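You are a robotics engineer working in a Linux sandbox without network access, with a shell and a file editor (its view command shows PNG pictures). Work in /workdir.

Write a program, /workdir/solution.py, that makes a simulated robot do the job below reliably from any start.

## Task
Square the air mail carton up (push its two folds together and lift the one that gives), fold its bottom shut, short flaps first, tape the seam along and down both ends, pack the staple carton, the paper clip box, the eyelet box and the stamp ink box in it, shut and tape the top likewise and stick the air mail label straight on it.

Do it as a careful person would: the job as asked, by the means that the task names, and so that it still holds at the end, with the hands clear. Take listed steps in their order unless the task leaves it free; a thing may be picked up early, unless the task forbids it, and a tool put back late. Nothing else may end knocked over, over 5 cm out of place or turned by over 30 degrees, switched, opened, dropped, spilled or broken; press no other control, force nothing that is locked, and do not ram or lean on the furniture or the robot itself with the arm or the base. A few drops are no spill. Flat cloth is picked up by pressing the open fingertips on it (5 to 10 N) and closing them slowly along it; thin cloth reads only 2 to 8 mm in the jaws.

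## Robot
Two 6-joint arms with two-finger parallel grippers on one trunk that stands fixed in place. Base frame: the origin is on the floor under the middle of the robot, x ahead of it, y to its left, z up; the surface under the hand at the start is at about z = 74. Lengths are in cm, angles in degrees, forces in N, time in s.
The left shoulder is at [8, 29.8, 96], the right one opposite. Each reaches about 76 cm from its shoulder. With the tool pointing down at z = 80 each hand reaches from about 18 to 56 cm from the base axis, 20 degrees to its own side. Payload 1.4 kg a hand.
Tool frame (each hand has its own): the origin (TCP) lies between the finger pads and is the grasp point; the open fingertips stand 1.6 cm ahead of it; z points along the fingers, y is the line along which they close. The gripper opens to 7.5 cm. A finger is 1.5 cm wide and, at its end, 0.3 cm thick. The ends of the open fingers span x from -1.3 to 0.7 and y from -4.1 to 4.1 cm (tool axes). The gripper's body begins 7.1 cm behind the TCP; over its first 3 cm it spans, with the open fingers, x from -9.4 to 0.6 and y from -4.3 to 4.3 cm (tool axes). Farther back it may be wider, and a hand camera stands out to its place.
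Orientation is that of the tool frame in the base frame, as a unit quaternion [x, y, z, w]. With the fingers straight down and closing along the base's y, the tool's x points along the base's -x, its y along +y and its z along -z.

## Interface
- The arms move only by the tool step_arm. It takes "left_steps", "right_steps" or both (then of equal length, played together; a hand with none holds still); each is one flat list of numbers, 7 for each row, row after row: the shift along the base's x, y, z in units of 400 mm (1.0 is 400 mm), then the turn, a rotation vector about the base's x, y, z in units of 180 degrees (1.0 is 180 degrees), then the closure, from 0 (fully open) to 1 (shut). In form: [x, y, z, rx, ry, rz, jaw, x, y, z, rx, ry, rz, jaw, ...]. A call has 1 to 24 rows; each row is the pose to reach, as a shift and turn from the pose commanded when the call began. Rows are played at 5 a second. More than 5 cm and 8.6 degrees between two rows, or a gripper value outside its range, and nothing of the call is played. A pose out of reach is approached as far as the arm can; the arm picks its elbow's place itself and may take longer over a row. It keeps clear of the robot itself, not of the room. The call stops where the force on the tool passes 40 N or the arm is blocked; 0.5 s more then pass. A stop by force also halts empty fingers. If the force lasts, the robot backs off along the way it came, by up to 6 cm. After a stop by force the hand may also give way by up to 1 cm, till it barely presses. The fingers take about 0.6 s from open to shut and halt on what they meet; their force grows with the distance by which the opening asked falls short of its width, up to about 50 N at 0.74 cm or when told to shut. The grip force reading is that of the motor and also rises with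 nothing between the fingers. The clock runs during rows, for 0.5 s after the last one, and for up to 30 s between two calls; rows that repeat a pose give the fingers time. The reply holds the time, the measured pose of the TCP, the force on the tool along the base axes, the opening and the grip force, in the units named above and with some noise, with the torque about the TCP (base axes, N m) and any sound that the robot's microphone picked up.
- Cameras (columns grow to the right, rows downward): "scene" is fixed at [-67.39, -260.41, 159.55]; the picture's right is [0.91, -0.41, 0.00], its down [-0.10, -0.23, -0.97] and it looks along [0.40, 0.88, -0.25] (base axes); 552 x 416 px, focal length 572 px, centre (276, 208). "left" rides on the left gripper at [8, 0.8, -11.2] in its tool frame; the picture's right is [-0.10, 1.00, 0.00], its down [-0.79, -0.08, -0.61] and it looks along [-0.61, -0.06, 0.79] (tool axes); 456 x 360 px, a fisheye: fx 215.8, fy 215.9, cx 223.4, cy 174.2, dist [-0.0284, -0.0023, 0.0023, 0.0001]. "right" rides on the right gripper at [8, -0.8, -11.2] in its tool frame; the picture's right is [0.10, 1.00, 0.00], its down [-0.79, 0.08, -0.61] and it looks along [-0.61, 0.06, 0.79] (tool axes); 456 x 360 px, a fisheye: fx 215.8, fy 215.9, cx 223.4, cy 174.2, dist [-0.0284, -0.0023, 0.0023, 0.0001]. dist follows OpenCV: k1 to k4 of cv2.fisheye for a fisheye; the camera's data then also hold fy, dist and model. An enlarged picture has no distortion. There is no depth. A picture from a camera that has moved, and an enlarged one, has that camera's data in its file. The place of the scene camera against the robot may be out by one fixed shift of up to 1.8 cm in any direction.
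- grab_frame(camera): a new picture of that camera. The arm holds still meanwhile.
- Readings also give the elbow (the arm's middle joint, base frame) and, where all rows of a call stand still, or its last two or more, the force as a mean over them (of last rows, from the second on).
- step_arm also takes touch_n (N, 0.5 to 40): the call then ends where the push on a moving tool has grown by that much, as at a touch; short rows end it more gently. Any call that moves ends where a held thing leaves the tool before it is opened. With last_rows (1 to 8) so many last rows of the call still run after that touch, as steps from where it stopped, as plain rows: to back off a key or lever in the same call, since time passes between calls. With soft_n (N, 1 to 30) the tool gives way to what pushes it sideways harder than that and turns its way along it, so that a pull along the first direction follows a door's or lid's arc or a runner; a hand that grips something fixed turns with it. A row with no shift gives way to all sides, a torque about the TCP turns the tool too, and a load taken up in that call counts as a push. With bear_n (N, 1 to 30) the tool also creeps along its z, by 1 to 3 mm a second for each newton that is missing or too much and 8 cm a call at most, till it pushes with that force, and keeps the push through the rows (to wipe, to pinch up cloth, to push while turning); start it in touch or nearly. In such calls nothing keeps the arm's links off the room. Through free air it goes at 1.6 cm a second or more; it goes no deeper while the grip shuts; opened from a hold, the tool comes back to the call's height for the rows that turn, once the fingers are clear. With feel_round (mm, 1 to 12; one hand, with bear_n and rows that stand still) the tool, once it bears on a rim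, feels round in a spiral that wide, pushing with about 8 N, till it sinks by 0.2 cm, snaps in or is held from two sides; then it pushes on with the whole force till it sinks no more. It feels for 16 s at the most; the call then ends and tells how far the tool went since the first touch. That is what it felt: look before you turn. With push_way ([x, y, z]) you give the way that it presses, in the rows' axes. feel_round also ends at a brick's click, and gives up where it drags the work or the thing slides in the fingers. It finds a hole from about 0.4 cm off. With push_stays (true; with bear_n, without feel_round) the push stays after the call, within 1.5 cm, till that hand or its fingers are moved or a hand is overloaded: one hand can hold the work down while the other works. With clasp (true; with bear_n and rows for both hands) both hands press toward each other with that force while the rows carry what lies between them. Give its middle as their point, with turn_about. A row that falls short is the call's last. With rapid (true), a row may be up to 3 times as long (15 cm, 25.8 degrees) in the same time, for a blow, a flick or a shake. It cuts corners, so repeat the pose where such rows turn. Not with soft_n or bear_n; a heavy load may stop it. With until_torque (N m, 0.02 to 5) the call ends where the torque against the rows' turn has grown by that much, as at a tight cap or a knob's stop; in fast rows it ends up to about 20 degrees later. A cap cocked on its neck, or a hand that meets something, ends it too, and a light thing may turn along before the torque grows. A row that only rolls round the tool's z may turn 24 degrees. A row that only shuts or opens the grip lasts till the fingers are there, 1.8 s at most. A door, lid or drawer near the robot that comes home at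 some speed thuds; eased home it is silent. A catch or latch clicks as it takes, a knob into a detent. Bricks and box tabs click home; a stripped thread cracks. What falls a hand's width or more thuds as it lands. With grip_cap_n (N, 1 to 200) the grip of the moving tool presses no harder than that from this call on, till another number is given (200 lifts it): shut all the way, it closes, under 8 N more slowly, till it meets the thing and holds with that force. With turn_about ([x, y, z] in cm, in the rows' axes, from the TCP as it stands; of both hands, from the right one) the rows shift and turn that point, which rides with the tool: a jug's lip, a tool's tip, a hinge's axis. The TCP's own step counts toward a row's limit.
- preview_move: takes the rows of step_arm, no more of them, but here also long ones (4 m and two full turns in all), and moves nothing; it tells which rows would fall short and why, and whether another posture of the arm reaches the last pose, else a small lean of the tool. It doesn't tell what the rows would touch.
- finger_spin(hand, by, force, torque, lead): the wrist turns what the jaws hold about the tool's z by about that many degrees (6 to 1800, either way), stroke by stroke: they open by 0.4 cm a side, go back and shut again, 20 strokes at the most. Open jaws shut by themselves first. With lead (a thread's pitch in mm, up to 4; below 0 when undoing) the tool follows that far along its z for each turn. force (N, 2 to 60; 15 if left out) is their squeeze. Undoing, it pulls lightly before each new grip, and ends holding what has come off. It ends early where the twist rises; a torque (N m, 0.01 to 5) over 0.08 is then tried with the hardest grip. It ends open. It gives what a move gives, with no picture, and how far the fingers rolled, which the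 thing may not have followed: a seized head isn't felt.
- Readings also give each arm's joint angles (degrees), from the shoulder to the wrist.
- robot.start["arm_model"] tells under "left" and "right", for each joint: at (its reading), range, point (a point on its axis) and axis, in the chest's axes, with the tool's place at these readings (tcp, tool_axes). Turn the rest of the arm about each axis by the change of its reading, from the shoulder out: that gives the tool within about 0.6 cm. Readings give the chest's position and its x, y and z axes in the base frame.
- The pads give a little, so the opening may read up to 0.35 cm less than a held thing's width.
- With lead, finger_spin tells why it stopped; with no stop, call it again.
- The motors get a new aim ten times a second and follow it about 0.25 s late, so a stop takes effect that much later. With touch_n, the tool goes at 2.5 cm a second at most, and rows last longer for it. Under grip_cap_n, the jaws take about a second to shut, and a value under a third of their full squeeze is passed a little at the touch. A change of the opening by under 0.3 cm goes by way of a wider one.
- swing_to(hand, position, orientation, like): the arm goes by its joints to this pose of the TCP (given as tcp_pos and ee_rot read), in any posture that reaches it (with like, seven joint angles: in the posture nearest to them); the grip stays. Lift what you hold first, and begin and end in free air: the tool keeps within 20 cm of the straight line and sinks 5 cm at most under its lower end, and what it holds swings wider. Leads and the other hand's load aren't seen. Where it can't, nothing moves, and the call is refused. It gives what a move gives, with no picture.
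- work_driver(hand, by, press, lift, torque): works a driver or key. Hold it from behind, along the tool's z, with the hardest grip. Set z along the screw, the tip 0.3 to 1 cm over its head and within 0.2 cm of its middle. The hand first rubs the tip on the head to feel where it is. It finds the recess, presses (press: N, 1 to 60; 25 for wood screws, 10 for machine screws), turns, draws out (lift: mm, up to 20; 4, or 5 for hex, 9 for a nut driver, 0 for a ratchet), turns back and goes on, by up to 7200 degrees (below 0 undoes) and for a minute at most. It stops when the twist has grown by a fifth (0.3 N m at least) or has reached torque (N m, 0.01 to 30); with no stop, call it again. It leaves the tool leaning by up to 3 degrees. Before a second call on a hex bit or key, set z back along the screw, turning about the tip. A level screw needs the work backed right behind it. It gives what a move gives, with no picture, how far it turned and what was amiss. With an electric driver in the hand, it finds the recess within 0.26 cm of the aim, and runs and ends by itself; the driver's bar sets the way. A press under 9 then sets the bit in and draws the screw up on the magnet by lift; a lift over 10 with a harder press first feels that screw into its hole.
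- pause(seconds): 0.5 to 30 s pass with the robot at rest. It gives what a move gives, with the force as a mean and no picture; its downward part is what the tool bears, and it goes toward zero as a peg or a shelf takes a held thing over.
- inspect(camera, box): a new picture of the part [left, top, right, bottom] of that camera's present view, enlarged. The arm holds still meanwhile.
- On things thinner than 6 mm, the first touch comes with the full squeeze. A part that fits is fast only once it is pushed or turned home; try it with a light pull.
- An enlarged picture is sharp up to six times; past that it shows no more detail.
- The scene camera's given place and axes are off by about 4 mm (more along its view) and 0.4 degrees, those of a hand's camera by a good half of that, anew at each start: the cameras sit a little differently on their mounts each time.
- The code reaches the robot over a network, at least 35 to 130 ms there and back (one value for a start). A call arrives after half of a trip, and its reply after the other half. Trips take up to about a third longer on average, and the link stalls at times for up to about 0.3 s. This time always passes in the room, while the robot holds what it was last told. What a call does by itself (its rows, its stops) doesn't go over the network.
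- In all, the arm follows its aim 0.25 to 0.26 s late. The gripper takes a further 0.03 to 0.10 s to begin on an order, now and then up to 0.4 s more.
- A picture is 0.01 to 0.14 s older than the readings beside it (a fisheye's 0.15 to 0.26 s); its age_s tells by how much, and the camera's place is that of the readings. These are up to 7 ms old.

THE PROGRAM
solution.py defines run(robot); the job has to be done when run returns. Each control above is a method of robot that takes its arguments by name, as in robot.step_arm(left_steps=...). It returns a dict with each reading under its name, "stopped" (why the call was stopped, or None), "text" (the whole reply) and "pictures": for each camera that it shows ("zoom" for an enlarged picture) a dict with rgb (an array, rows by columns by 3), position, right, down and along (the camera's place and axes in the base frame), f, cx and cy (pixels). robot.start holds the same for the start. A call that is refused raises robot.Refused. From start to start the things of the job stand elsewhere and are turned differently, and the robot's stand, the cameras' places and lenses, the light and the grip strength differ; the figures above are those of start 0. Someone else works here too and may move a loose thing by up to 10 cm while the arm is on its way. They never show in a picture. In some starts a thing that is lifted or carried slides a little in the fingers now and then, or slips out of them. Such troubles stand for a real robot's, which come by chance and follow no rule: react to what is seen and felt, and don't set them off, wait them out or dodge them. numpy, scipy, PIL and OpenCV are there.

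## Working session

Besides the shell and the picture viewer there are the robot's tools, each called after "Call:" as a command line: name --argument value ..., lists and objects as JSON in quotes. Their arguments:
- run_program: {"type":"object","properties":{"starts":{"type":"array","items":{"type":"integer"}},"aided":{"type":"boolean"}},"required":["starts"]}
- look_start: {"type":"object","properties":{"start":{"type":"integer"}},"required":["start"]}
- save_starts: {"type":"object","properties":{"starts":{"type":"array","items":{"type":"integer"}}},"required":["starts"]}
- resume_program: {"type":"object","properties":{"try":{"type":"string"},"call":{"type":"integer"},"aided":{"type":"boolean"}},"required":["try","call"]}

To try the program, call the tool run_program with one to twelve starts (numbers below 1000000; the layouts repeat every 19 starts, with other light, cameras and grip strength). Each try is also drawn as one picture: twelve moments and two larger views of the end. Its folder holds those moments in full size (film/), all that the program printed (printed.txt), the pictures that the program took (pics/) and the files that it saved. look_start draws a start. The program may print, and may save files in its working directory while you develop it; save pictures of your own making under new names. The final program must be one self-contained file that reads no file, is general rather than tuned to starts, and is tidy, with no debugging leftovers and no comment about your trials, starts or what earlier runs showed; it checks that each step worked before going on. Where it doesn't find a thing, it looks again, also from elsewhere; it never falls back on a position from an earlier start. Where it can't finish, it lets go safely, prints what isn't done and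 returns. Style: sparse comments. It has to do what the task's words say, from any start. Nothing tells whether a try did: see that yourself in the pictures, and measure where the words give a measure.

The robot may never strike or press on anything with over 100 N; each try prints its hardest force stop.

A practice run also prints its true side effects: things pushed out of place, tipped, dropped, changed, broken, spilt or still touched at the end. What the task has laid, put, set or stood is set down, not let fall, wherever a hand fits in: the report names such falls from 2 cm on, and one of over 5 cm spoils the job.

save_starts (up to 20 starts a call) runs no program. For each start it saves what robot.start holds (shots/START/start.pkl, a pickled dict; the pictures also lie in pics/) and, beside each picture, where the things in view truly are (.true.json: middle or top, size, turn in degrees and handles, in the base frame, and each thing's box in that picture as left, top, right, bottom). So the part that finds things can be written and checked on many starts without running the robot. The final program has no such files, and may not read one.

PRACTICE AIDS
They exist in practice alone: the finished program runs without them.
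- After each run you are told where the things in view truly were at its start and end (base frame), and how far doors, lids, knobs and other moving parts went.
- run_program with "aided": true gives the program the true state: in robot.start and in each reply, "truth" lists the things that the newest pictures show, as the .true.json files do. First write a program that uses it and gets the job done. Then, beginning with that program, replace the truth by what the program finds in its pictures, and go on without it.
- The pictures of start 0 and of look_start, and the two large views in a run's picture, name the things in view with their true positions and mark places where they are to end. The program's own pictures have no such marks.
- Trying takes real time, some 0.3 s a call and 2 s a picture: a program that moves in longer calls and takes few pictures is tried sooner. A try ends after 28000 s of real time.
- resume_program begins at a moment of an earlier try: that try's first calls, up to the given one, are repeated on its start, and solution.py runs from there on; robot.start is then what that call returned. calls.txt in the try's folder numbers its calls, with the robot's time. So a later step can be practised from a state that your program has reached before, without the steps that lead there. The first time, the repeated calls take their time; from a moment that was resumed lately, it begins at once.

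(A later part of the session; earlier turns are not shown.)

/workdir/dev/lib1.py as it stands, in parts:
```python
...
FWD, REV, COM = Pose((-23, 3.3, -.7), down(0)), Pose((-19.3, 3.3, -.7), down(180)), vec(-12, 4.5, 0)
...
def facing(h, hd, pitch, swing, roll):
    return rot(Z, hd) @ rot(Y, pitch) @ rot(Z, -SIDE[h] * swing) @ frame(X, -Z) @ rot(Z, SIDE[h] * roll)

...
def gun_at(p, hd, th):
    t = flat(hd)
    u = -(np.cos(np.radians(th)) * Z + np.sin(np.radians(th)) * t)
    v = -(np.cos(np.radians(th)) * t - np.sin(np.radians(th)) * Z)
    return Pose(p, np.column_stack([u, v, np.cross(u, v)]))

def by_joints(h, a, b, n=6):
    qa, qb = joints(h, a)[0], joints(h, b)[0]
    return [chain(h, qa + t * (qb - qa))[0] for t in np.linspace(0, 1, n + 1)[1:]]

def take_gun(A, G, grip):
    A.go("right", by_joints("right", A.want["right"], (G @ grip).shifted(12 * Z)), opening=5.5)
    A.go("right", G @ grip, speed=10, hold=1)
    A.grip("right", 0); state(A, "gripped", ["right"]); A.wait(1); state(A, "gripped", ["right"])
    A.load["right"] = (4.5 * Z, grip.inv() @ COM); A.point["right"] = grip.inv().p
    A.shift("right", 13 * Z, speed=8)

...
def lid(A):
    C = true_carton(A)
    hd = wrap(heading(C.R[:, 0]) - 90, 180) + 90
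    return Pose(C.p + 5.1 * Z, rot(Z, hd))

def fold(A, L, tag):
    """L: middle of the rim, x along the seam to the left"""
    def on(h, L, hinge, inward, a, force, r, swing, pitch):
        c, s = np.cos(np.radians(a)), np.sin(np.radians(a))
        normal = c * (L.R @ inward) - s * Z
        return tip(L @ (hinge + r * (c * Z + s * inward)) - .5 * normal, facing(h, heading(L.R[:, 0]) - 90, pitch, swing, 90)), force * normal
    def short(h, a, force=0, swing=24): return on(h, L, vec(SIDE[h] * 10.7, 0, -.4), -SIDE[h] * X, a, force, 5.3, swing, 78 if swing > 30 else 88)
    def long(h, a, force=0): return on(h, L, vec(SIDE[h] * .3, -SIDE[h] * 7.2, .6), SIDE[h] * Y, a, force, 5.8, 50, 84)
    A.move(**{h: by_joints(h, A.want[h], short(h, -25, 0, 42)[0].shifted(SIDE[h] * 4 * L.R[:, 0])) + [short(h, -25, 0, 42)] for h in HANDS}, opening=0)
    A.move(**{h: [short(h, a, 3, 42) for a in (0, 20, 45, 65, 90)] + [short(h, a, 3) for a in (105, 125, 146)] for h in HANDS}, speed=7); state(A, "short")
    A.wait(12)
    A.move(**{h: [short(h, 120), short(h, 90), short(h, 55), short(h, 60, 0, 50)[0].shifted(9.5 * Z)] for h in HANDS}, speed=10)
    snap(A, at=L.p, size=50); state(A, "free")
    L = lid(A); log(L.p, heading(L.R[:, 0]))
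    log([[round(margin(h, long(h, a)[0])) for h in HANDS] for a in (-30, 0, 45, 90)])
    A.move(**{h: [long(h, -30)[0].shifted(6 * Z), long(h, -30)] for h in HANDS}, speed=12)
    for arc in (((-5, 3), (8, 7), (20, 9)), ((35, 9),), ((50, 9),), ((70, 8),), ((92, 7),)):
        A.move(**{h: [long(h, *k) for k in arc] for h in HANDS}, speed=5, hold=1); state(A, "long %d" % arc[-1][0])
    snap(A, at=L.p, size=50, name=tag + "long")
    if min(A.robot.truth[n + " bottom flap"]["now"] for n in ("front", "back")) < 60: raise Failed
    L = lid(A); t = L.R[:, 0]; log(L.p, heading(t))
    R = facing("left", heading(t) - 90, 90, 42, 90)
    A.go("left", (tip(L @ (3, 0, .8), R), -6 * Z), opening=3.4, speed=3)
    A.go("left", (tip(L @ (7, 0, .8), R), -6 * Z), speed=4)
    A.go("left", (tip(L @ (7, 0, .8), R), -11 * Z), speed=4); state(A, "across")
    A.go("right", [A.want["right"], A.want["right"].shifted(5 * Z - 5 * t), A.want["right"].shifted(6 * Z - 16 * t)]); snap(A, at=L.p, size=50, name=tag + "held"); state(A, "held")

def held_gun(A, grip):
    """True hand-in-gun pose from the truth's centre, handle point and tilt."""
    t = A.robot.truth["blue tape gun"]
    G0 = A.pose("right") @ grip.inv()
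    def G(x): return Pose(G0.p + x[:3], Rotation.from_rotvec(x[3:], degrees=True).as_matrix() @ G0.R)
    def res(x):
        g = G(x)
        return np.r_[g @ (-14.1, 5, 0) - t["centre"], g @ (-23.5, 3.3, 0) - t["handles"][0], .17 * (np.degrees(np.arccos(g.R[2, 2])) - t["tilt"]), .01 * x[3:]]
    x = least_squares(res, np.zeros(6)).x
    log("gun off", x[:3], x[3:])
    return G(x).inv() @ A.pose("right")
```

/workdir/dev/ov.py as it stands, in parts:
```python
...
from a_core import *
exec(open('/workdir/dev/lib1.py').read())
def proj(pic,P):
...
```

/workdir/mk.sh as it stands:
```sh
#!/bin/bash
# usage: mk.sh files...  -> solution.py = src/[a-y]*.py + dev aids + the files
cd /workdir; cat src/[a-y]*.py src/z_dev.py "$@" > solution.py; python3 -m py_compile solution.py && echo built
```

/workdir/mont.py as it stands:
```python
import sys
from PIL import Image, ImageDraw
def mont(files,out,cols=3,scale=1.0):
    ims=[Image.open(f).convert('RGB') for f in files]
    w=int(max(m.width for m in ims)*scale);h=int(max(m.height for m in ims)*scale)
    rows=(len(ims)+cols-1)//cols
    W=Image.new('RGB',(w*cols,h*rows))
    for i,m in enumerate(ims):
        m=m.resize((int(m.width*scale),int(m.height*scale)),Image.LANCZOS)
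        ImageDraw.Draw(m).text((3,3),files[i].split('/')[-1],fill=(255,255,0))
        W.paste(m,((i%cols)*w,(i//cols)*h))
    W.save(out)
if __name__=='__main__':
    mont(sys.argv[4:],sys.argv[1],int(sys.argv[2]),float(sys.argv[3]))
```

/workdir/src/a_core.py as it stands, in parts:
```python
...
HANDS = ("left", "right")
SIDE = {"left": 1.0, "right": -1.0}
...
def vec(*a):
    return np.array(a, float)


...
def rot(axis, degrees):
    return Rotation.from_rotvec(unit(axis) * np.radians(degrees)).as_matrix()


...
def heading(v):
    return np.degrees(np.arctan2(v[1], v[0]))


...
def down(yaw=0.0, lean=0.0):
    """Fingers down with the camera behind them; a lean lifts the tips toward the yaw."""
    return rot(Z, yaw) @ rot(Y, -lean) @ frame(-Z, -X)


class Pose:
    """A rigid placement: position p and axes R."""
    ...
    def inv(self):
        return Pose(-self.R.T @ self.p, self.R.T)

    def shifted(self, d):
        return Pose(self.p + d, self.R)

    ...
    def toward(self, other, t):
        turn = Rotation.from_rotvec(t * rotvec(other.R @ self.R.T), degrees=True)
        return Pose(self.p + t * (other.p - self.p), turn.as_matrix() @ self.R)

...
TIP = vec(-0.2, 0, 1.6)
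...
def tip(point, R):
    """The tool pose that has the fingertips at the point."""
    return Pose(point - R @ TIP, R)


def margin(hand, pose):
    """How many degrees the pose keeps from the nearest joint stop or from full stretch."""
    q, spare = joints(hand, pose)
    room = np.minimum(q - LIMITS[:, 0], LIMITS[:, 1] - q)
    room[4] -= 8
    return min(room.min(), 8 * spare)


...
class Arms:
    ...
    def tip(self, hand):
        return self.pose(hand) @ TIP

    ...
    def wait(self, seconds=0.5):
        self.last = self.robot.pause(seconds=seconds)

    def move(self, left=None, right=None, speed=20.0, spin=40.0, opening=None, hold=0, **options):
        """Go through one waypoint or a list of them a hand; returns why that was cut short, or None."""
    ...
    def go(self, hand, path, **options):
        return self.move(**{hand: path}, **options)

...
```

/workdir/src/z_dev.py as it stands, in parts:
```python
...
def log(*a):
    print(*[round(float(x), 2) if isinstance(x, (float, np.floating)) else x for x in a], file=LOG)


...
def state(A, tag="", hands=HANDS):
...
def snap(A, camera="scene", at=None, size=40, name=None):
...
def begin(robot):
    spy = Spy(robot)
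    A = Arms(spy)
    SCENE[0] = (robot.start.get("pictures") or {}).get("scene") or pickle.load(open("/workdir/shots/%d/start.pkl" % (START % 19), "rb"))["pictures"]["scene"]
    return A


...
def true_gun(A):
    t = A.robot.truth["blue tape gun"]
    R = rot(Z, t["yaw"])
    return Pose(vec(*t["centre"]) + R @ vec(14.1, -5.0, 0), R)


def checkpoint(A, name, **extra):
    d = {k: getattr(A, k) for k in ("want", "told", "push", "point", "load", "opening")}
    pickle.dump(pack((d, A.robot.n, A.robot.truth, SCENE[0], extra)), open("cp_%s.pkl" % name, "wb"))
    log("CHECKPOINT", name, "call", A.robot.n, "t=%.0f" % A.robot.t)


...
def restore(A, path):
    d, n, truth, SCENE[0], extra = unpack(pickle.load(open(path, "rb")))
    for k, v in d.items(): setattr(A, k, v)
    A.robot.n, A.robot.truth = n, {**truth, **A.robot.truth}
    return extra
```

View /workdir/pics/m.png

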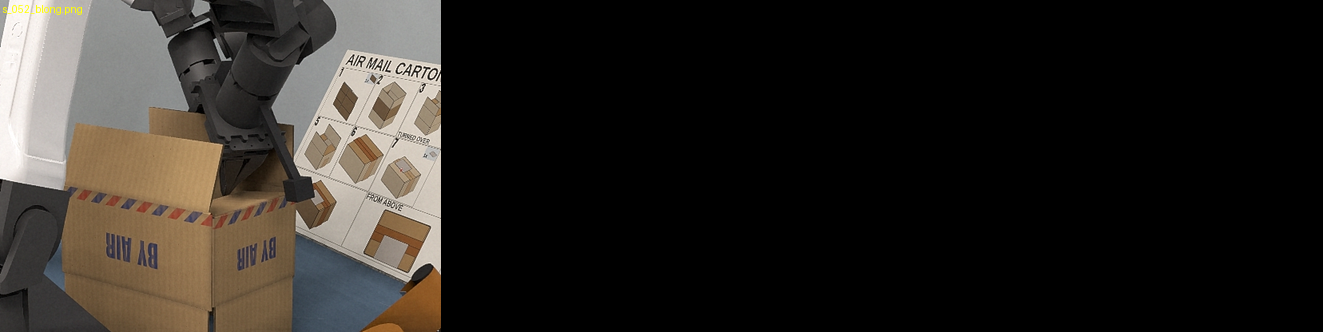

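```bash
cd /workdir
python3 - <<'EOF'
s=open('/workdir/dev/lib1.py').read()
a=s.index('def fold(');b=s.index('def held_gun')
new='''def on_flap(L, hinge, inward, a, r, R, force=0, bias=0):
    c, s = np.cos(np.radians(a)), np.sin(np.radians(a))
    normal = c * (L.R @ inward) - s * Z
    return tip(L @ (hinge + r * (c * Z + s * inward)) - .5 * normal, R), force * normal - bias * Z

def fold_short(A, L):
    """L: middle of the rim, x along the seam to the left"""
    def short(h, a, force=0, swing=24):
        return on_flap(L, vec(SIDE[h] * 10.7, 0, -.4), -SIDE[h] * X, a, 5.3, facing(h, heading(L.R[:, 0]) - 90, 78 if swing > 30 else 88, swing, 90), force)
    A.move(**{h: by_joints(h, A.want[h], short(h, -25, 0, 42)[0].shifted(SIDE[h] * 4 * L.R[:, 0])) + [short(h, -25, 0, 42)] for h in HANDS}, opening=0)
    A.move(**{h: [short(h, a, 3, 42) for a in (0, 20, 45, 65, 90)] + [short(h, a, 3) for a in (105, 125, 146)] for h in HANDS}, speed=7); state(A, "short")
    A.wait(12)
    A.move(**{h: [short(h, 120), short(h, 90), short(h, 55), short(h, 60, 0, 50)[0].shifted(9.5 * Z)] for h in HANDS}, speed=10)
    snap(A, at=L.p, size=50); state(A, "free")

def fold_long(A, L, r=4.8, N=10):
    hd = heading(L.R[:, 0]) - 90
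    R = {"left": down(hd, 55), "right": facing("right", hd, 80, 50, 90)}
    def long(h, a, force=0): return on_flap(L, vec(0 if h == "left" else .8, SIDE[h] * 7.2, .6), -SIDE[h] * Y, a, r, R[h], force, force * .15 * (a < 60))
    log([[round(margin(h, long(h, a)[0])) for h in HANDS] for a in (-25, 0, 45, 90)])
    A.go("left", [A.want["left"].shifted(vec(-6, 6, 1))] + by_joints("left", A.want["left"].shifted(vec(-6, 6, 1)), long("left", -25)[0].shifted(vec(-3, 0, 7))), opening=7.5)
    A.move(**{h: [long(h, -25)[0].shifted(7 * Z), long(h, -25)] for h in HANDS}, speed=12)
    for arc in (((-5, 3), (8, 8), (20, N)), ((35, N),), ((50, N),), ((70, N),), ((90, N),)):
        A.move(**{h: [long(h, *k) for k in arc] for h in HANDS}, speed=5, hold=1); state(A, "long %d" % arc[-1][0])
    snap(A, at=L.p, size=50, name="long"); M = lid(A); log(M.p, heading(M.R[:, 0]))
    if min(A.robot.truth[n + " bottom flap"]["now"] for n in ("front", "back")) < 60: raise Failed
    A.wait(8)
    A.move(**{h: [long(h, 70, 4), long(h, 50), long(h, 25), long(h, 25)[0].shifted(5 * Z)] for h in HANDS}, speed=8)
    snap(A, at=L.p, size=50, name="long_free"); state(A, "free")

def spin(A, L, goal, force=3):
    def at(h, L, out, f=0):
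        hd = heading(L.R[:, 0]) - 90
        return tip(L @ (SIDE[h] * (11 + out), 0, -4), facing(h, hd * .3, 65, 38, 0)), -SIDE[h] * f * L.R[:, 0]
    log([[round(margin(h, at(h, K, 0)[0])) for h in HANDS] for K in (L, goal)])
    A.move(**{h: by_joints(h, A.want[h], at(h, L, 4)[0].shifted(13 * Z)) + [at(h, L, 3)] for h in HANDS}, opening=0)
    A.move(**{h: at(h, L, 0, force) for h in HANDS}, speed=4, hold=1)
    A.move(**{h: [at(h, L.toward(goal, k), 0, force) for k in (.25, .5, .75, 1)] for h in HANDS}, speed=6, hold=1); state(A, "spun")
    A.move(**{h: [at(h, goal, 0), at(h, goal, 3), at(h, goal, 4)[0].shifted(13 * Z)] for h in HANDS}, speed=10)
    snap(A, at=L.p, size=50, name="spun"); M = lid(A); log(M.p, heading(M.R[:, 0]))

def hold_down(A, L, a=6.5):
    R = facing("left", heading(L.R[:, 0]) - 90, 90, 42, 90)
    def at(z, f=0): return tip(L @ (a, 0, z), R), -f * Z
    A.go("left", by_joints("left", A.want["left"], at(9)[0]) + [at(4)], opening=7.5)
    A.go("left", at(2.6, 10), speed=4, hold=1); state(A, "touch", ["left"])
    A.go("left", at(1.8, 14), speed=4, hold=1, opening=5); state(A, "half", ["left"])
    A.go("left", at(.6, 15), speed=4, hold=1, opening=3.2); state(A, "shut", ["left"])
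    snap(A, at=L.p, size=50, name="held"); M = lid(A); log(M.p, heading(M.R[:, 0]))

'''
open('/workdir/dev/lib1.py','w').write(s[:a]+new+s[b:])
EOF
cat > dev/e10.py <<'EOF'
def run(robot):
    A = begin(robot)
    restore(A, "/workdir/runs/012_start42/cp_stood.pkl")
    fold_short(A, lid(A))
    checkpoint(A, "short")
    fold_long(A, lid(A))
    checkpoint(A, "long")
    spin(A, lid(A), Pose((44, -2, 91.2), rot(Z, 120)))
    checkpoint(A, "spun")
    hold_down(A, lid(A))
    checkpoint(A, "folded")
    log(A.robot.truth["blue tape gun"])
    take_gun(A, true_gun(A), REV)
    L = lid(A); hd = heading(L.R[:, 0]); t = L.R[:, 0]; grip = REV
    def at(a, b, th): return gun_at(L @ (a, 0, b), hd, th) @ grip
    log([round(margin("right", at(*k))) for k in ((-15, -5, -3), (-12, 1.5, 0), (12, 1.5, 45), (12.3, -5, 45))])
    A.go("right", by_joints("right", A.want["right"], at(-18, 0, 0), 8) + [at(-15.5, -5, 0)], spin=30, speed=14, hold=1); state(A, "over")
    snap(A, at=L.p + 8 * Z, size=60, name="over")
    grip = held_gun(A, grip); A.point["right"] = grip.inv().p
    checkpoint(A, "over", grip=grip)
    N = 5
    A.go("right", (at(-12.2, -5, 0), N * t), speed=3, hold=2); state(A, "wall"); snap(A, at=L @ (-10, 0, 0), size=25, name="wall")
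    A.go("right", (at(-12.2, -1, 0), N * t), speed=3, hold=1); state(A, "up"); snap(A, at=L @ (-10, 0, 0), size=25, name="up")
    A.go("right", [(at(-12.2, 1.3, 0), 2 * t), at(-11.2, 2.4, 0), (at(-9.5, 1.7, 0), -N * Z), (at(-4, 1.7, 5), -N * Z)], speed=3, hold=1); state(A, "top")
    snap(A, at=L @ (-10, 0, 0), size=25, name="top"); snap(A, "left", name="top_left")
    log([v for n, v in A.robot.truth.items() if "tape" in n])
    checkpoint(A, "top", grip=grip)
EOF
./mk.sh dev/lib1.py dev/e10.py
cat > show.sh <<'EOF'
#!/bin/bash
# show.sh [cols] [scale] : log and montage of the newest run
cd /workdir; d=$(ls -d runs/* | tail -1); echo $d; cut -c1-260 $d/log.txt; python3 mont.py pics/m.png ${1:-3} ${2:-0.8} $d/s_*.png
EOF
chmod +x show.sh
```

```text
built
```

Call:
resume_program --try "012_start42" --call 39 --aided true

```text
start 42: the program crashed; ended at 116 s after 14 calls; force stops 0; side effects: air carton back bottom is still touched; air carton front bottom is still touched; picture: runs/022_start42/film.png
truly, at the start (base frame, cm): staple carton middle [28.8, 49.4, 75.5], turned -51.0 degrees; air mail carton inside top [35.5, 17.0, 81.3], turned -90.0 degrees; paper clip box middle [38.0, 52.9, 75.2], turned 113.0 degrees; eyelet box middle [51.8, 34.5, 75.4], turned 41.0 degrees; stamp ink box middle [52.1, 46.6, 75.7], turned -137.0 degrees; air mail label middle [53.5, -35.0, 81.5], turned -90.0 degrees; air mail carton back bottom flap middle [31.4, 3.0, 75.1], turned to 0.0 degrees (shut 90.0, open 0.0); air mail carton right bottom flap middle [31.8, -0.5, 74.4], turned to -0.0 degrees (shut 90.0, open 0.0); air mail carton back wall middle [40.0, 3.0, 75.1], turned to 178.0 degrees (shut 90.0, open 0.0); air mail carton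 left bottom flap middle [31.8, 20.5, 74.8], turned to 0.0 degrees (shut 90.0, open 0.0); air mail carton right wall middle [40.0, -0.5, 74.4], turned to 2.0 degrees (shut 90.0, open 0.0); air mail carton left wall middle [40.0, 20.5, 74.8], turned to 2.0 degrees (shut 90.0, open 0.0); air mail carton front bottom flap middle [31.4, 17.0, 74.2], turned to 0.0 degrees (shut 90.0, open 0.0); air mail carton left top flap middle [48.2, 20.5, 74.8], turned to 0.0 degrees (shut 90.0, open 0.0); air mail carton back top flap middle [48.6, 3.0, 75.1], turned to 0.0 degrees (shut 90.0, open 0.0); blue tape gun middle [39.9, -21.6, 76.9], turned 10.0 degrees
truly, at the end (base frame, cm): air mail carton middle [33.3, -3.1, 86.0], turned -93.0 degrees; staple carton middle [28.8, 49.4, 75.5], turned -51.0 degrees; air mail carton inside top [40.4, -3.5, 90.5], turned -93.0 degrees; eyelet box middle [51.8, 34.5, 75.4], turned 41.0 degrees; stamp ink box middle [52.1, 46.6, 75.7], turned -137.0 degrees; air mail label middle [53.5, -35.0, 81.5], turned -90.0 degrees; air mail carton back bottom flap middle [45.4, -4.4, 94.1], turned to 36.3 degrees (shut 90.0, open 0.0); air mail carton front bottom flap middle [36.8, -3.3, 91.0], turned to 90.5 degrees (shut 90.0, open 0.0); air mail carton left bottom flap middle [40.6, 3.3, 90.4], turned to 95.9 degrees (shut 90.0, open 0.0); air mail carton back wall middle [47.6, -4.5, 86.1], turned to 92.8 degrees (shut 90.0, open 0.0); air mail carton right bottom flap middle [40.2, -10.9, 90.6], turned to 92.5 degrees (shut 90.0, open 0.0); air mail carton left wall middle [41.0, 6.9, 86.1], turned to 87.2 degrees (shut 90.0, open 0.0); air mail carton right wall middle [39.9, -14.5, 86.1], turned to 87.2 degrees (shut 90.0, open 0.0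); air mail carton front top flap middle [34.2, -3.2, 77.4], turned to 13.1 degrees (shut 90.0, open 0.0); air mail carton back top flap middle [47.7, -4.5, 77.5], turned to -0.3 degrees (shut 90.0, open 0.0); air mail carton left top flap middle [41.1, 6.9, 77.8], turned to -0.0 degrees (shut 90.0, open 0.0)
truly, parts that move: air mail carton back bottom flap turns from 90 (shut) to 0 (open) degrees: 0 at the start, 0 to 36.3 on the way, 36.3 at the end; air mail carton right bottom flap turns from 90 (shut) to 0 (open) degrees: -0 at the start, -0 to 152.8 on the way, 92.5 at the end; air mail carton back wall turns from 90 (shut) to 0 (open) degrees: 178 at the start, 92.5 to 178 on the way, 92.8 at the end; air mail carton left bottom flap turns from 90 (shut) to 0 (open) degrees: 0 at the start, 0 to 158.2 on the way, 95.9 at the end; air mail carton right wall turns from 90 (shut) to 0 (open) degrees: 2 at the start, 2 to 87.5 on the way, 87.2 at the end; air mail carton left wall turns from 90 (shut) to 0 (open) degrees: 2 at the start, 2 to 87.5 on the way, 87.2 at the end; air mail carton front bottom flap turns from 90 (shut) to 0 (open) degrees: 0 at the start, -0.4 to 90.5 on the way, 90.5 at the end; air mail carton left top flap turns from 90 (shut) to 0 (open) degrees: 0 at the start, 0 to 0 on the way, -0 at the end
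Traceback (most recent call last):
  File "solution.py", line 549, in run
    fold_long(A, lid(A))
    ~~~~~~~~~^^^^^^^^^^^
  File "solution.py", line 508, in fold_long
    if min(A.robot.truth[n + " bottom flap"]["now"] for n in ("front", "back")) < 60: raise Failed
                                                                                      ^^^^^^^^^^^^
<run_path>.Failed
```

```bash
cd /workdir && ./show.sh
```

```text
runs/022_start42
[42] short | l (42.6 3.0 86.2) e(-0.0 -0.4 -0.5) F(0 -4 4) w0.0 | r (43.3 -10.9 87.0) e(0.5 0.4 0.3) F(-0 2 3) w0.0  bt=3 lb=158 lw=87 rb=149
[45] free | l (43.0 2.1 102.0) e(0.4 -0.4 -1.3) F(1 0 -0) w0.0 | r (43.0 -10.0 102.6) e(0.2 0.3 -0.7) F(2 -1 2) w0.0  lb=102 lw=87 rb=102
CHECKPOINT short call 45 t=101
[[32, 37], [33, 38], [36, 39], [37, 39]]
[48] long 20 | l (36.6 -3.7 95.3) e(-0.4 -0.1 -1.1) F(-10 2 4) w7.5 | r (48.4 -2.8 94.8) e(-0.6 0.1 -1.7) r(-1 3 1) F(11 2 4) w0.0  bb=28 fb=25 lb=96 lw=87 rb=93
[49] long 35 | l (37.2 -3.7 94.9) e(-0.9 -0.2 -1.1) F(-11 4 8) w7.5 | r (48.2 -2.8 94.6) e(0.3 0.1 -1.4) F(8 1 4) w0.0  bb=32 fb=38 lb=96 lw=87 rb=93
[50] long 50 | l (38.0 -3.8 94.1) e(-1.2 -0.2 -1.1) r(1 3 -2) F(-11 4 11) w7.5 | r (48.1 -2.8 94.5) e(1.2 0.0 -0.8) F(10 -0 8) w0.0  bb=34 fb=62 lb=96 lw=87 rb=93
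[51] long 70 | l (40.2 -4.0 92.6) e(0.1 -0.4 -1.3) F(-1 -1 6) w7.5 | r (46.3 -3.0 93.1) e(0.5 -0.2 -0.8) F(4 0 10) w0.0  bb=32 bt=-4 fb=90 ft=17 lb=96 lw=87 rb=92
[52] long 90 | l (40.7 -4.2 92.3) e(0.1 -0.6 0.0) F(-2 2 12) w7.5 | r (47.0 -3.1 93.1) e(1.5 -0.3 0.8) r(-1 -3 -1) F(4 -1 13) w0.0  bb=36 fb=90 ft=13 lb=96 lw=87 rb=92
[40.45 -3.8  91.2 ] 87.14
```

View /workdir/pics/m.png

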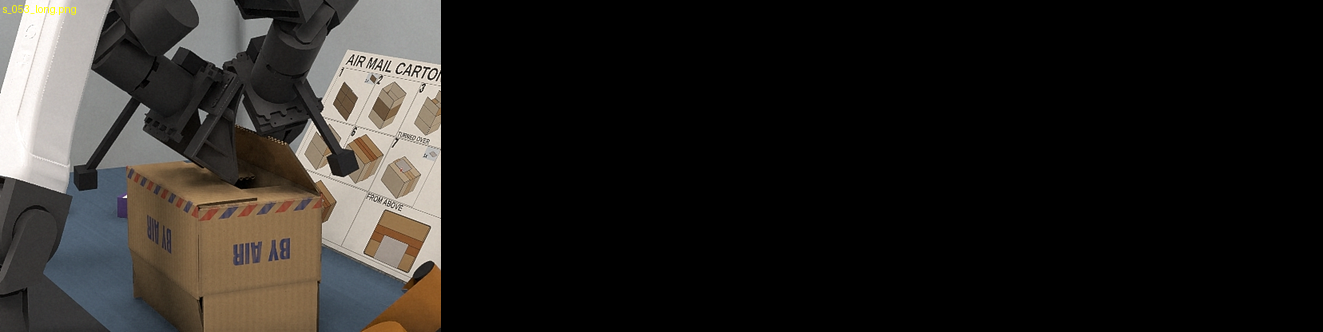

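```bash
cd /workdir
cat > dev/geo.py <<'EOF'
exec(open('/workdir/src/a_core.py').read()); exec(open('/workdir/dev/lib1.py').read())
np.set_printoptions(precision=1, suppress=True, linewidth=200)
from scipy.spatial import ConvexHull, cKDTree
def hull_pts(P, n=7):
    P=np.array(P,float); H=ConvexHull(P); out=[]
    for s in H.simplices:
        for i in range(n+1):
            for j in range(n+1-i):
                out.append((i*P[s[0]]+j*P[s[1]]+(n-i-j)*P[s[2]])/n)
    return np.unique(np.round(out,2),axis=0)
def box(x,y,z): return [[a,b,c] for a in x for b in y for c in z]
def hand_parts(h,opening=0):
    o=opening/2; parts={}
    for s in (-1,1):
        parts['f%d'%s]=hull_pts(box((-1.3,.7),(s*o,s*(o+.3)),(1.6,))+box((-9.4,.6),(s*o,s*(o+3.7)),(-7,)))
    parts['body']=hull_pts(box((-9.4,.6),(-4.3,4.3),(-7.1,-10.1)))
    parts['wrist']=hull_pts([[-4.4+3.6*np.cos(t),3.6*np.sin(t),z] for t in np.arange(8)*np.pi/4 for z in (-10,-20)],5)
    y=.8*SIDE[h]
    parts['cam']=hull_pts(box((7,10.3),(y-1.6,y+1.6),(-10,-13.2)),3)
    return parts
def hand_pts(h,opening=0): return np.vstack(list(hand_parts(h,opening).values()))
def dist(P,Q): return cKDTree(P).query(Q)[0].min()
EOF
cat > /tmp/t2.py <<'EOF'
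exec(open('/workdir/dev/geo.py').read())
PT={h:hand_pts(h) for h in HANDS}
CORN=np.array([[x,y,-7] for x in (-9.4,.6) for y in (-3.7,3.7)]); END=np.array([[x,y,1.6] for x in (-1.3,.7) for y in (-.3,.3)])
def plough(R,inward,s=3.0):
    best=None
    for c,e in zip(CORN,END):
        d=R@(c-e); sl=np.degrees(np.arctan2(d@inward,d[2]))
        if best is None or sl>best[0]: best=(sl,e+(c-e)*s/np.hypot(d@inward,d[2]))
    return best
for near in HANDS:
  far=[h for h in HANDS if h!=near][0]
  for cx,cy in ((42,-4),(42,0)):
    print(near,cx,cy)
    for a,sw,pn,pf in ((-15,30,85,72),(0,30,85,72),(30,35,88,68),(50,45,92,55),(70,55,95,40),(85,58,98,32)):
        P={}
        out=[]
        for h,R,inw in ((near,facing(near,0,pn,sw,0),X),(far,facing(far,0,pf,45,90),-X)):
            sl,c=plough(R,inw,2.5)
            E=vec(cx,cy+SIDE[h]*.5,91.2)-7.2*inw+7.1*(np.cos(np.radians(a))*Z+np.sin(np.radians(a))*inw)
            P[h]=Pose(E-R@c,R); out+= [round(sl),c,round(margin(h,P[h])),P[h]@TIP]
        print(a,out,'gap %.1f'%dist(P[near]@PT[near],P[far]@PT[far]))
EOF
python3 /tmp/t2.py
```

```text
left 42 -4
-15 [50, array([-3.3,  1.2, -0.6]), 42, array([29.9, -5.6, 96.5]), 47, array([ 0.7,  1.5, -1.5]), 46, array([53. , -1.7, 97. ])] gap 6.3
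0 [50, array([-3.3,  1.2, -0.6]), 39, array([31.8, -5.6, 96.7]), 47, array([ 0.7,  1.5, -1.5]), 46, array([51.1, -1.7, 97.3])] gap 2.6
30 [56, array([-3.4,  1.2, -0.6]), 41, array([35.2, -5.8, 96.1]), 51, array([ 0.7,  1.5, -1.5]), 49, array([47.6, -1.7, 96.5])] gap 0.1
50 [68, array([-3.6,  1.3, -0.8]), 43, array([36.8, -6.1, 95.1]), 64, array([ 0.7,  1.5, -1.5]), 55, array([45.9, -1.7, 95.4])] gap 0.1
70 [80, array([-3.7,  1.3, -1. ]), 33, array([37.9, -6.4, 93.5]), 79, array([ 0.7,  1.5, -1.5]), 43, array([44.7, -1.7, 93.8])] gap 0.2
85 [86, array([-3.7,  1.3, -1. ]), 29, array([38.3, -6.4, 92.1]), 87, array([ 0.7,  1.5, -1.5]), 35, array([44.2, -1.7, 92.3])] gap 0.2
left 42 0
-15 [50, array([-3.3,  1.2, -0.6]), 41, array([29.9, -1.6, 96.5]), 47, array([ 0.7,  1.5, -1.5]), 40, array([53. ,  2.3, 97. ])] gap 6.3
0 [50, array([-3.3,  1.2, -0.6]), 39, array([31.8, -1.6, 96.7]), 47, array([ 0.7,  1.5, -1.5]), 49, array([51.1,  2.3, 97.3])] gap 2.6
30 [56, array([-3.4,  1.2, -0.6]), 40, array([35.2, -1.8, 96.1]), 51, array([ 0.7,  1.5, -1.5]), 53, array([47.6,  2.3, 96.5])] gap 0.1
50 [68, array([-3.6,  1.3, -0.8]), 41, array([36.8, -2.1, 95.1]), 64, array([ 0.7,  1.5, -1.5]), 59, array([45.9,  2.3, 95.4])] gap 0.1
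70 [80, array([-3.7,  1.3, -1. ]), 30, array([37.9, -2.4, 93.5]), 79, array([ 0.7,  1.5, -1.5]), 48, array([44.7,  2.3, 93.8])] gap 0.2
85 [86, array([-3.7,  1.3, -1. ]), 26, array([38.3, -2.4, 92.1]), 87, array([ 0.7,  1.5, -1.5]), 41, array([44.2,  2.3, 92.3])] gap 0.2
right 42 -4
-15 [50, array([-3.3, -1.2, -0.6]), 40, array([29.9, -2.4, 96.5]), 47, array([ 0.7, -1.5, -1.5]), 28, array([53. , -6.3, 97. ])] gap 6.3
0 [50, array([-3.3, -1.2, -0.6]), 38, array([31.8, -2.4, 96.7]), 47, array([ 0.7, -1.5, -1.5]), 39, array([51.1, -6.3, 97.3])] gap 2.6
30 [56, array([-3.4, -1.2, -0.6]), 39, array([35.2, -2.2, 96.1]), 51, array([ 0.7, -1.5, -1.5]), 56, array([47.6, -6.3, 96.5])] gap 0.1
50 [68, array([-3.6, -1.3, -0.8]), 39, array([36.8, -1.9, 95.1]), 64, array([ 0.7, -1.5, -1.5]), 62, array([45.9, -6.3, 95.4])] gap 0.1
70 [80, array([-3.7, -1.3, -1. ]), 28, array([37.9, -1.6, 93.5]), 79, array([ 0.7, -1.5, -1.5]), 55, array([44.7, -6.3, 93.8])] gap 0.2
85 [86, array([-3.7, -1.3, -1. ]), 24, array([38.3, -1.6, 92.1]), 87, array([ 0.7, -1.5, -1.5]), 48, array([44.2, -6.3, 92.3])] gap 0.2
right 42 0
-15 [50, array([-3.3, -1.2, -0.6]), 41, array([29.9,  1.6, 96.5]), 47, array([ 0.7, -1.5, -1.5]), 40, array([53. , -2.3, 97. ])] gap 6.3
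0 [50, array([-3.3, -1.2, -0.6]), 39, array([31.8,  1.6, 96.7]), 47, array([ 0.7, -1.5, -1.5]), 49, array([51.1, -2.3, 97.3])] gap 2.6
30 [56, array([-3.4, -1.2, -0.6]), 40, array([35.2,  1.8, 96.1]), 51, array([ 0.7, -1.5, -1.5]), 53, array([47.6, -2.3, 96.5])] gap 0.1
50 [68, array([-3.6, -1.3, -0.8]), 41, array([36.8,  2.1, 95.1]), 64, array([ 0.7, -1.5, -1.5]), 59, array([45.9, -2.3, 95.4])] gap 0.1
70 [80, array([-3.7, -1.3, -1. ]), 30, array([37.9,  2.4, 93.5]), 79, array([ 0.7, -1.5, -1.5]), 48, array([44.7, -2.3, 93.8])] gap 0.2
85 [86, array([-3.7, -1.3, -1. ]), 26, array([38.3,  2.4, 92.1]), 87, array([ 0.7, -1.5, -1.5]), 41, array([44.2, -2.3, 92.3])] gap 0.2
```

```bash
cd /workdir && cat > /tmp/t2.py <<'EOF'
exec(open('/workdir/dev/geo.py').read())
PT={h:hand_pts(h) for h in HANDS}
CORN=np.array([[x,y,-7] for x in (-9.4,.6) for y in (-3.7,3.7)]); END=np.array([[x,y,1.6] for x in (-1.3,.7) for y in (-.3,.3)])
def plough(R,inward,s=3.0):
    best=None
    for c,e in zip(CORN,END):
        d=R@(c-e); sl=np.degrees(np.arctan2(d@inward,d[2]))
        if best is None or sl>best[0]: best=(sl,e+(c-e)*s/np.hypot(d@inward,d[2]))
    return best
near,far='left','right'; cx,cy=42,-2
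def pose(h,R,inw,a,off):
    sl,c=plough(R,inw,2.5)
    E=vec(cx,cy+SIDE[h]*off,91.2)-7.2*inw+7.1*(np.cos(np.radians(a))*Z+np.sin(np.radians(a))*inw)
    return Pose(E-R@c,R),sl
for name,fn,ff in (("A",lambda s:(s-66+90,45,0),lambda s:(119-s,45,90)),("B",lambda s:(s-76+90,55,0),lambda s:(125-s,55,90)),
                   ("C",lambda s:(s-76+90,55,0),lambda s:(90-s,55,0)),("D",lambda s:(s-81+90,60,0),lambda s:(128-s,60,90)),("E",lambda s:(s-72+90,55,40),lambda s:(120-s,55,60))):
  for off in (1,2.5):
    out=[]
    for a,s in ((0,45),(30,50),(50,62),(70,78),(85,87)):
        p,sw,ro=fn(s); Pn,sn=pose(near,facing(near,0,p,sw,ro),X,a,off)
        p,sw,ro=ff(s); Pf,sf=pose(far,facing(far,0,p,sw,ro),-X,a,off)
        out.append("%d: s%d/%d m%d/%d g%.1f"%(a,sn,sf,margin(near,Pn),margin(far,Pf),dist(Pn@PT[near],Pf@PT[far])))
    print(name,off," | ".join(out))
EOF
python3 /tmp/t2.py
```

```text
A 1 0: s44/44 m57/46 g5.9 | 30: s49/49 m51/50 g0.1 | 50: s61/61 m44/57 g0.1 | 70: s77/77 m36/45 g0.1 | 85: s86/86 m31/36 g0.1
A 2.5 0: s44/44 m55/45 g6.7 | 30: s49/49 m50/49 g2.2 | 50: s61/61 m43/55 g0.5 | 70: s77/77 m35/43 g0.2 | 85: s86/86 m30/34 g0.1
B 1 0: s44/44 m45/34 g9.2 | 30: s49/49 m47/37 g2.3 | 50: s61/61 m40/43 g0.1 | 70: s77/77 m32/47 g0.1 | 85: s86/86 m28/39 g0.2
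B 2.5 0: s44/44 m43/33 g10.6 | 30: s49/49 m45/36 g5.0 | 50: s61/61 m38/41 g1.8 | 70: s77/77 m31/45 g0.3 | 85: s86/86 m27/37 g0.3
C 1 0: s44/44 m45/39 g9.4 | 30: s49/49 m47/41 g5.5 | 50: s61/61 m40/45 g2.9 | 70: s77/77 m32/30 g1.2 | 85: s86/86 m28/13 g0.3
C 2.5 0: s44/44 m43/37 g11.7 | 30: s49/49 m45/39 g7.9 | 50: s61/61 m38/43 g5.2 | 70: s77/77 m31/29 g3.6 | 85: s86/86 m27/12 g2.9
D 1 0: s44/44 m40/28 g10.9 | 30: s49/49 m43/31 g4.1 | 50: s61/61 m37/36 g0.4 | 70: s77/77 m30/43 g0.1 | 85: s86/86 m26/40 g0.1
D 2.5 0: s44/44 m38/27 g12.5 | 30: s49/49 m41/30 g6.3 | 50: s61/61 m36/35 g2.5 | 70: s77/77 m29/41 g0.5 | 85: s86/86 m25/39 g0.1
E 1 0: s22/39 m46/34 g11.7 | 30: s27/44 m45/37 g5.7 | 50: s39/56 m38/42 g1.8 | 70: s55/72 m30/48 g0.1 | 85: s64/81 m26/39 g0.2
E 2.5 0: s22/39 m44/33 g13.7 | 30: s27/44 m43/36 g7.9 | 50: s39/56 m37/40 g4.5 | 70: s55/72 m29/46 g2.2 | 85: s64/81 m25/38 g1.9
```

```bash
cd /workdir && cat >> /tmp/t2.py <<'EOF'
print()
def boxdist(P,lo,hi): return np.linalg.norm(np.maximum(np.maximum(lo-P,P-hi),0),axis=1).min()
PA={h:hand_parts(h) for h in HANDS}
for name,fn,ff in (("F",lambda s:(s-76+90,55,0),lambda s:(120-s,55,60)),("G",lambda s:(s-76+90,55,0),lambda s:(110-s,55,45)),("H",lambda s:(s-81+90,55,-20),lambda s:(118-s,60,55))):
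  for off in (1.5,2.5):
    out=[]
    for a,s in ((0,45),(30,50),(50,62),(70,78),(82,85)):
        p,sw,ro=fn(s); Pn,sn=pose(near,facing(near,0,p,sw,ro),X,a,off)
        p,sw,ro=ff(s); Pf,sf=pose(far,facing(far,0,p,sw,ro),-X,a,off)
        c=[boxdist(P@np.vstack([PA[h][k] for k in ('cam','body','wrist')]),vec(cx-7.4,cy-10.9,74),vec(cx+7.4,cy+10.9,91.5)) for h,P in ((near,Pn),(far,Pf))]
        out.append("%d: s%d/%d m%d/%d g%.1f c%.1f/%.1f"%(a,sn,sf,margin(near,Pn),margin(far,Pf),dist(Pn@PT[near],Pf@PT[far]),*c))
    print(name,off," | ".join(out))
EOF
python3 /tmp/t2.py | tail -6
```

```text
F 1.5 0: s44/39 m44/34 g13.0 c6.8/4.4 | 30: s49/44 m46/36 g5.9 c5.0/3.5 | 50: s61/56 m39/42 g1.8 c4.3/2.3 | 70: s77/72 m32/47 g0.2 c3.0/1.0 | 82: s84/79 m29/40 g0.2 c0.9/0.9
F 2.5 0: s44/39 m43/33 g14.1 c6.8/5.1 | 30: s49/44 m45/36 g7.3 c5.0/4.3 | 50: s61/56 m38/40 g3.5 c4.3/3.2 | 70: s77/72 m31/46 g1.6 c3.0/2.0 | 82: s84/79 m28/39 g0.9 c0.9/1.3
G 1.5 0: s44/43 m44/36 g12.5 c6.8/3.7 | 30: s49/48 m46/39 g6.6 c5.0/2.6 | 50: s61/60 m39/44 g2.6 c4.3/1.5 | 70: s77/76 m32/42 g0.4 c3.0/0.5 | 82: s84/83 m29/36 g0.1 c0.9/0.5
G 2.5 0: s44/43 m43/35 g13.6 c6.8/4.3 | 30: s49/48 m45/38 g8.2 c5.0/3.4 | 50: s61/60 m38/42 g4.1 c4.3/2.4 | 70: s77/76 m31/41 g2.1 c3.0/1.5 | 82: s84/83 m28/35 g1.5 c0.9/1.0
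H 1.5 0: s53/41 m42/29 g12.7 c7.1/3.2 | 30: s58/46 m49/32 g6.5 c5.5/2.3 | 50: s70/58 m42/36 g2.0 c4.7/1.5 | 70: s86/74 m35/42 g0.1 c1.9/0.7 | 82: s93/81 m31/40 g0.1 c0.1/0.7
H 2.5 0: s53/41 m40/28 g13.7 c7.1/3.9 | 30: s58/46 m48/31 g8.0 c5.5/3.2 | 50: s70/58 m41/35 g3.6 c4.7/2.3 | 70: s86/74 m34/40 g1.1 c1.9/1.7 | 82: s93/81 m31/39 g0.7 c0.1/1.1
```

```bash
cd /workdir && sed -n 44,47p runs/022_start42/calls.txt | cut -c1-120 && python3 - <<'EOF'
s=open('/workdir/dev/lib1.py').read()
a=s.index('def fold_long(');b=s.index('def spin')
new='''def fold_long(A, L, T=55, off=3):
    hd = heading(L.R[:, 0]) - 90
    touch = {"left": vec(-3.5, 1.25, -.7), "right": vec(.7, -1.5, -1.5)}
    def long(h, a, share=1.0):
        slope = np.interp(a, (0, 30, 50, 70, 85), (45, 50, 62, 78, 86))
        R = facing(h, hd, slope + 14, 55, 0) if h == "left" else facing(h, hd, 110 - slope, 55, 45)
        inward = -SIDE[h] * L.R[:, 1]
        edge = L @ (SIDE[h] * off, SIDE[h] * 7.2, .2) + 7.1 * (np.cos(np.radians(a)) * Z + np.sin(np.radians(a)) * inward)
        way = min(max(a + 8, 35), 90)
        force = share * T / 7.1 / np.cos(np.radians(way - max(a, 0))) * (np.cos(np.radians(way)) * inward - np.sin(np.radians(way)) * Z)
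        return Pose(edge - R @ touch[h], R), force
    log([[round(margin(h, long(h, a)[0])) for h in HANDS] for a in (-15, 0, 45, 85)])
    A.move(**{h: [long(h, -10)[0].shifted(5.5 * Z), long(h, -10, 0)] for h in HANDS}, speed=12)
    A.point.update(touch)
    for arc in (((0, .3), (8, .8), (20, 1)), ((35, 1),), ((50, 1),), ((70, 1),), ((88, 1),)):
        A.move(**{h: [long(h, *k) for k in arc] for h in HANDS}, speed=5, hold=1); state(A, "long %d" % arc[-1][0])
        if arc[-1][0] in (20, 50): snap(A, at=L.p, size=50, name="long")
    snap(A, at=L.p, size=50, name="long"); M = lid(A); log(M.p, heading(M.R[:, 0]))
    if min(A.robot.truth[n + " bottom flap"]["now"] for n in ("front", "back")) < 60: raise Failed
    A.wait(8)
    A.move(**{h: [long(h, 70, .4), long(h, 50, 0), long(h, 30, 0), long(h, 30)[0].shifted(5 * Z)] for h in HANDS}, speed=8)
    A.point.update({h: TIP for h in HANDS})
    snap(A, at=L.p, size=50, name="long_free"); state(A, "free")

'''
open('/workdir/dev/lib1.py','w').write(s[:a]+new+s[b:])
s=open('/workdir/dev/e10.py').read()
s=s.replace('''012_start42/cp_stood.pkl")
    fold_short(A, lid(A))
    checkpoint(A, "short")
''','''022_start42/cp_short.pkl")
''')
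open('/workdir/dev/e10.py','w').write(s)
EOF
./mk.sh dev/lib1.py dev/e10.py
```

```text
44 100.7 s step_arm
45 100.8 s inspect
46 105.7 s step_arm
47 108.2 s step_arm
built
```

Call:
resume_program --try "022_start42" --call 45 --aided true

```text
start 42: the program crashed; ended at 112 s after 9 calls; force stops 0; side effects: air carton front bottom is still touched; air carton back bottom is still touched; picture: runs/023_start42/film.png
truly, at the start (base frame, cm): staple carton middle [28.8, 49.4, 75.5], turned -51.0 degrees; air mail carton inside top [35.5, 17.0, 81.3], turned -90.0 degrees; paper clip box middle [38.0, 52.9, 75.2], turned 113.0 degrees; eyelet box middle [51.8, 34.5, 75.4], turned 41.0 degrees; stamp ink box middle [52.1, 46.6, 75.7], turned -137.0 degrees; air mail label middle [53.5, -35.0, 81.5], turned -90.0 degrees; air mail carton back bottom flap middle [31.4, 3.0, 75.1], turned to 0.0 degrees (shut 90.0, open 0.0); air mail carton right bottom flap middle [31.8, -0.5, 74.4], turned to -0.0 degrees (shut 90.0, open 0.0); air mail carton back wall middle [40.0, 3.0, 75.1], turned to 178.0 degrees (shut 90.0, open 0.0); air mail carton left bottom flap middle [31.8, 20.5, 74.8], turned to 0.0 degrees (shut 90.0, open 0.0); air mail carton right wall middle [40.0, -0.5, 74.4], turned to 2.0 degrees (shut 90.0, open 0.0); air mail carton left wall middle [40.0, 20.5, 74.8], turned to 2.0 degrees (shut 90.0, open 0.0); air mail carton front bottom flap middle [31.4, 17.0, 74.2], turned to 0.0 degrees (shut 90.0, open 0.0); air mail carton left top flap middle [48.2, 20.5, 74.8], turned to 0.0 degrees (shut 90.0, open 0.0); air mail carton back top flap middle [48.6, 3.0, 75.1], turned to 0.0 degrees (shut 90.0, open 0.0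); blue tape gun middle [39.9, -21.6, 76.9], turned 10.0 degrees
truly, at the end (base frame, cm): air mail carton middle [35.4, -2.7, 86.1], turned -106.0 degrees; staple carton middle [28.8, 49.4, 75.5], turned -51.0 degrees; paper clip box middle [38.0, 52.9, 75.2], turned 113.0 degrees; eyelet box middle [51.8, 34.5, 75.4], turned 41.0 degrees; stamp ink box middle [52.1, 46.6, 75.7], turned -137.0 degrees; air mail label middle [53.5, -35.0, 81.5], turned -90.0 degrees; air mail carton front bottom flap middle [38.8, -3.7, 91.1], turned to 90.9 degrees (shut 90.0, open 0.0); air mail carton back bottom flap middle [48.4, -6.2, 94.6], turned to 14.1 degrees (shut 90.0, open 0.0); air mail carton left bottom flap middle [44.4, 2.3, 90.4], turned to 96.0 degrees (shut 90.0, open 0.0); air mail carton right bottom flap middle [40.2, -11.4, 90.1], turned to 101.5 degrees (shut 90.0, open 0.0); air mail carton back wall middle [49.2, -6.4, 86.1], turned to 88.8 degrees (shut 90.0, open 0.0); air mail carton right wall middle [39.3, -14.8, 86.1], turned to 91.2 degrees (shut 90.0, open 0.0); air mail carton left wall middle [45.3, 5.7, 86.1], turned to 91.2 degrees (shut 90.0, open 0.0); air mail carton back top flap middle [48.8, -6.3, 77.5], turned to 7.2 degrees (shut 90.0, open 0.0); air mail carton front top flap middle [35.2, -2.7, 77.5], turned to -1.7 degrees (shut 90.0, open 0.0); air mail carton right top flap middle [39.3, -14.8, 77.9], turned to 0.0 degrees (shut 90.0, open 0.0)
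truly, parts that move: air mail carton back bottom flap turns from 90 (shut) to 0 (open) degrees: 0 at the start, 0 to 46.5 on the way, 14.1 at the end; air mail carton right bottom flap turns from 90 (shut) to 0 (open) degrees: -0 at the start, -0 to 152.8 on the way, 101.5 at the end; air mail carton back wall turns from 90 (shut) to 0 (open) degrees: 178 at the start, 88.5 to 178 on the way, 88.8 at the end; air mail carton left bottom flap turns from 90 (shut) to 0 (open) degrees: 0 at the start, 0 to 158.2 on the way, 96 at the end; air mail carton right wall turns from 90 (shut) to 0 (open) degrees: 2 at the start, 2 to 91.5 on the way, 91.2 at the end; air mail carton left wall turns from 90 (shut) to 0 (open) degrees: 2 at the start, 2 to 91.5 on the way, 91.2 at the end; air mail carton front bottom flap turns from 90 (shut) to 0 (open) degrees: 0 at the start, -0.4 to 90.9 on the way, 90.9 at the end; air mail carton left top flap turns from 90 (shut) to 0 (open) degrees: 0 at the start, 0 to 0 on the way, -0 at the end
Traceback (most recent call last):
  File "solution.py", line 556, in run
    fold_long(A, lid(A))
    ~~~~~~~~~^^^^^^^^^^^
  File "solution.py", line 516, in fold_long
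    if min(A.robot.truth[n + " bottom flap"]["now"] for n in ("front", "back")) < 60: raise Failed
                                                                                      ^^^^^^^^^^^^
<run_path>.Failed
```

```bash
cd /workdir && ./show.sh
```

```text
runs/023_start42
[[43, 35], [47, 36], [40, 42], [28, 30]]
[47] long 20 | l (36.3 -3.0 94.9) e(0.8 0.1 -1.4) F(-6 0 2) w0.0 | r (46.3 -2.9 96.4) e(-1.2 0.2 -1.1) r(1 5 1) F(5 -1 4) w0.0  bb=46 fb=32 lb=101 lw=87 rb=100
[49] long 35 | l (37.6 -3.0 94.3) e(0.6 0.2 -1.3) F(-5 0 4) w0.0 | r (43.7 -2.7 94.5) e(-2.1 0.4 -2.0) r(-0 8 2) F(5 0 5) w0.0  bb=31 fb=41 lb=96 lw=88 rb=93
[50] long 50 | l (37.5 -3.1 93.8) e(-0.6 0.1 -1.1) F(-8 -1 5) w0.0 | r (44.6 -3.0 94.2) e(-0.1 0.1 -1.2) r(-0 3 -0) F(8 2 4) w0.0  bb=31 fb=54 ft=5 lb=96 lw=88 rb=92
[52] long 70 | l (38.4 -3.2 92.2) e(-0.7 -0.1 -1.5) F(-4 1 6) w0.0 | r (43.4 -4.0 91.0) e(-0.2 -0.9 -2.1) r(-2 5 -2) F(2 -1 7) w0.0  bb=18 fb=91 ft=5 lb=96 lw=92 rb=95
[53] long 88 | l (39.3 -3.4 92.0) e(-0.3 -0.2 0.1) F(-2 1 10) w0.0 | r (44.5 -4.0 91.8) e(1.1 -0.9 0.7) r(1 -0 -3) F(-2 -7 12) w0.0  bb=14 bt=7 fb=91 lb=96 lw=91 rb=102
[42.3  -4.55 91.2 ] 73.74
```

View /workdir/pics/m.png

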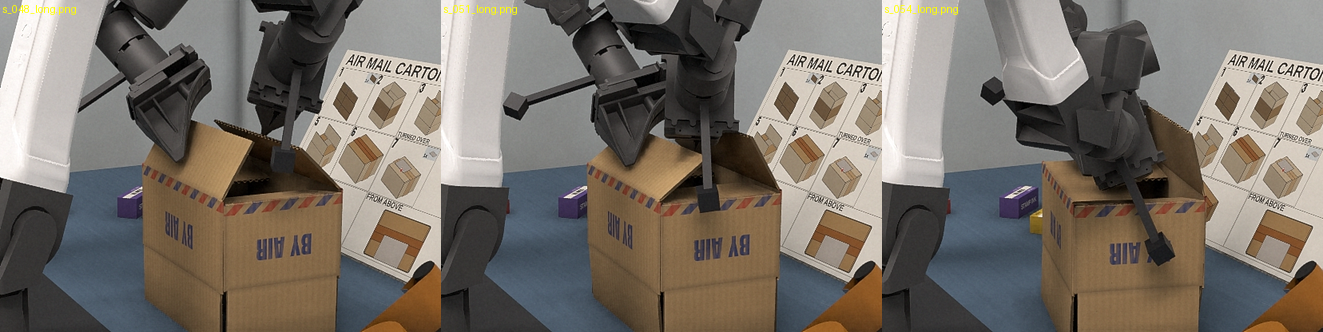

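```bash
cd /workdir && sed -i 's/touch = {"left": vec(-3.5, 1.25, -.7), "right": vec(.7, -1.5, -1.5)}/touch = {"left": vec(-5.2, 1.9, -2.5), "right": vec(.65, -2.3, -3.5)}/; s/def fold_long(A, L, T=55, off=3)/def fold_long(A, L, T=50, off=2.5)/; s/long(h, -10)\[0\].shifted(5.5 \* Z)/long(h, -10)[0].shifted(6.5 * Z)/' dev/lib1.py && ./mk.sh dev/lib1.py dev/e10.py
```

```text
built
```

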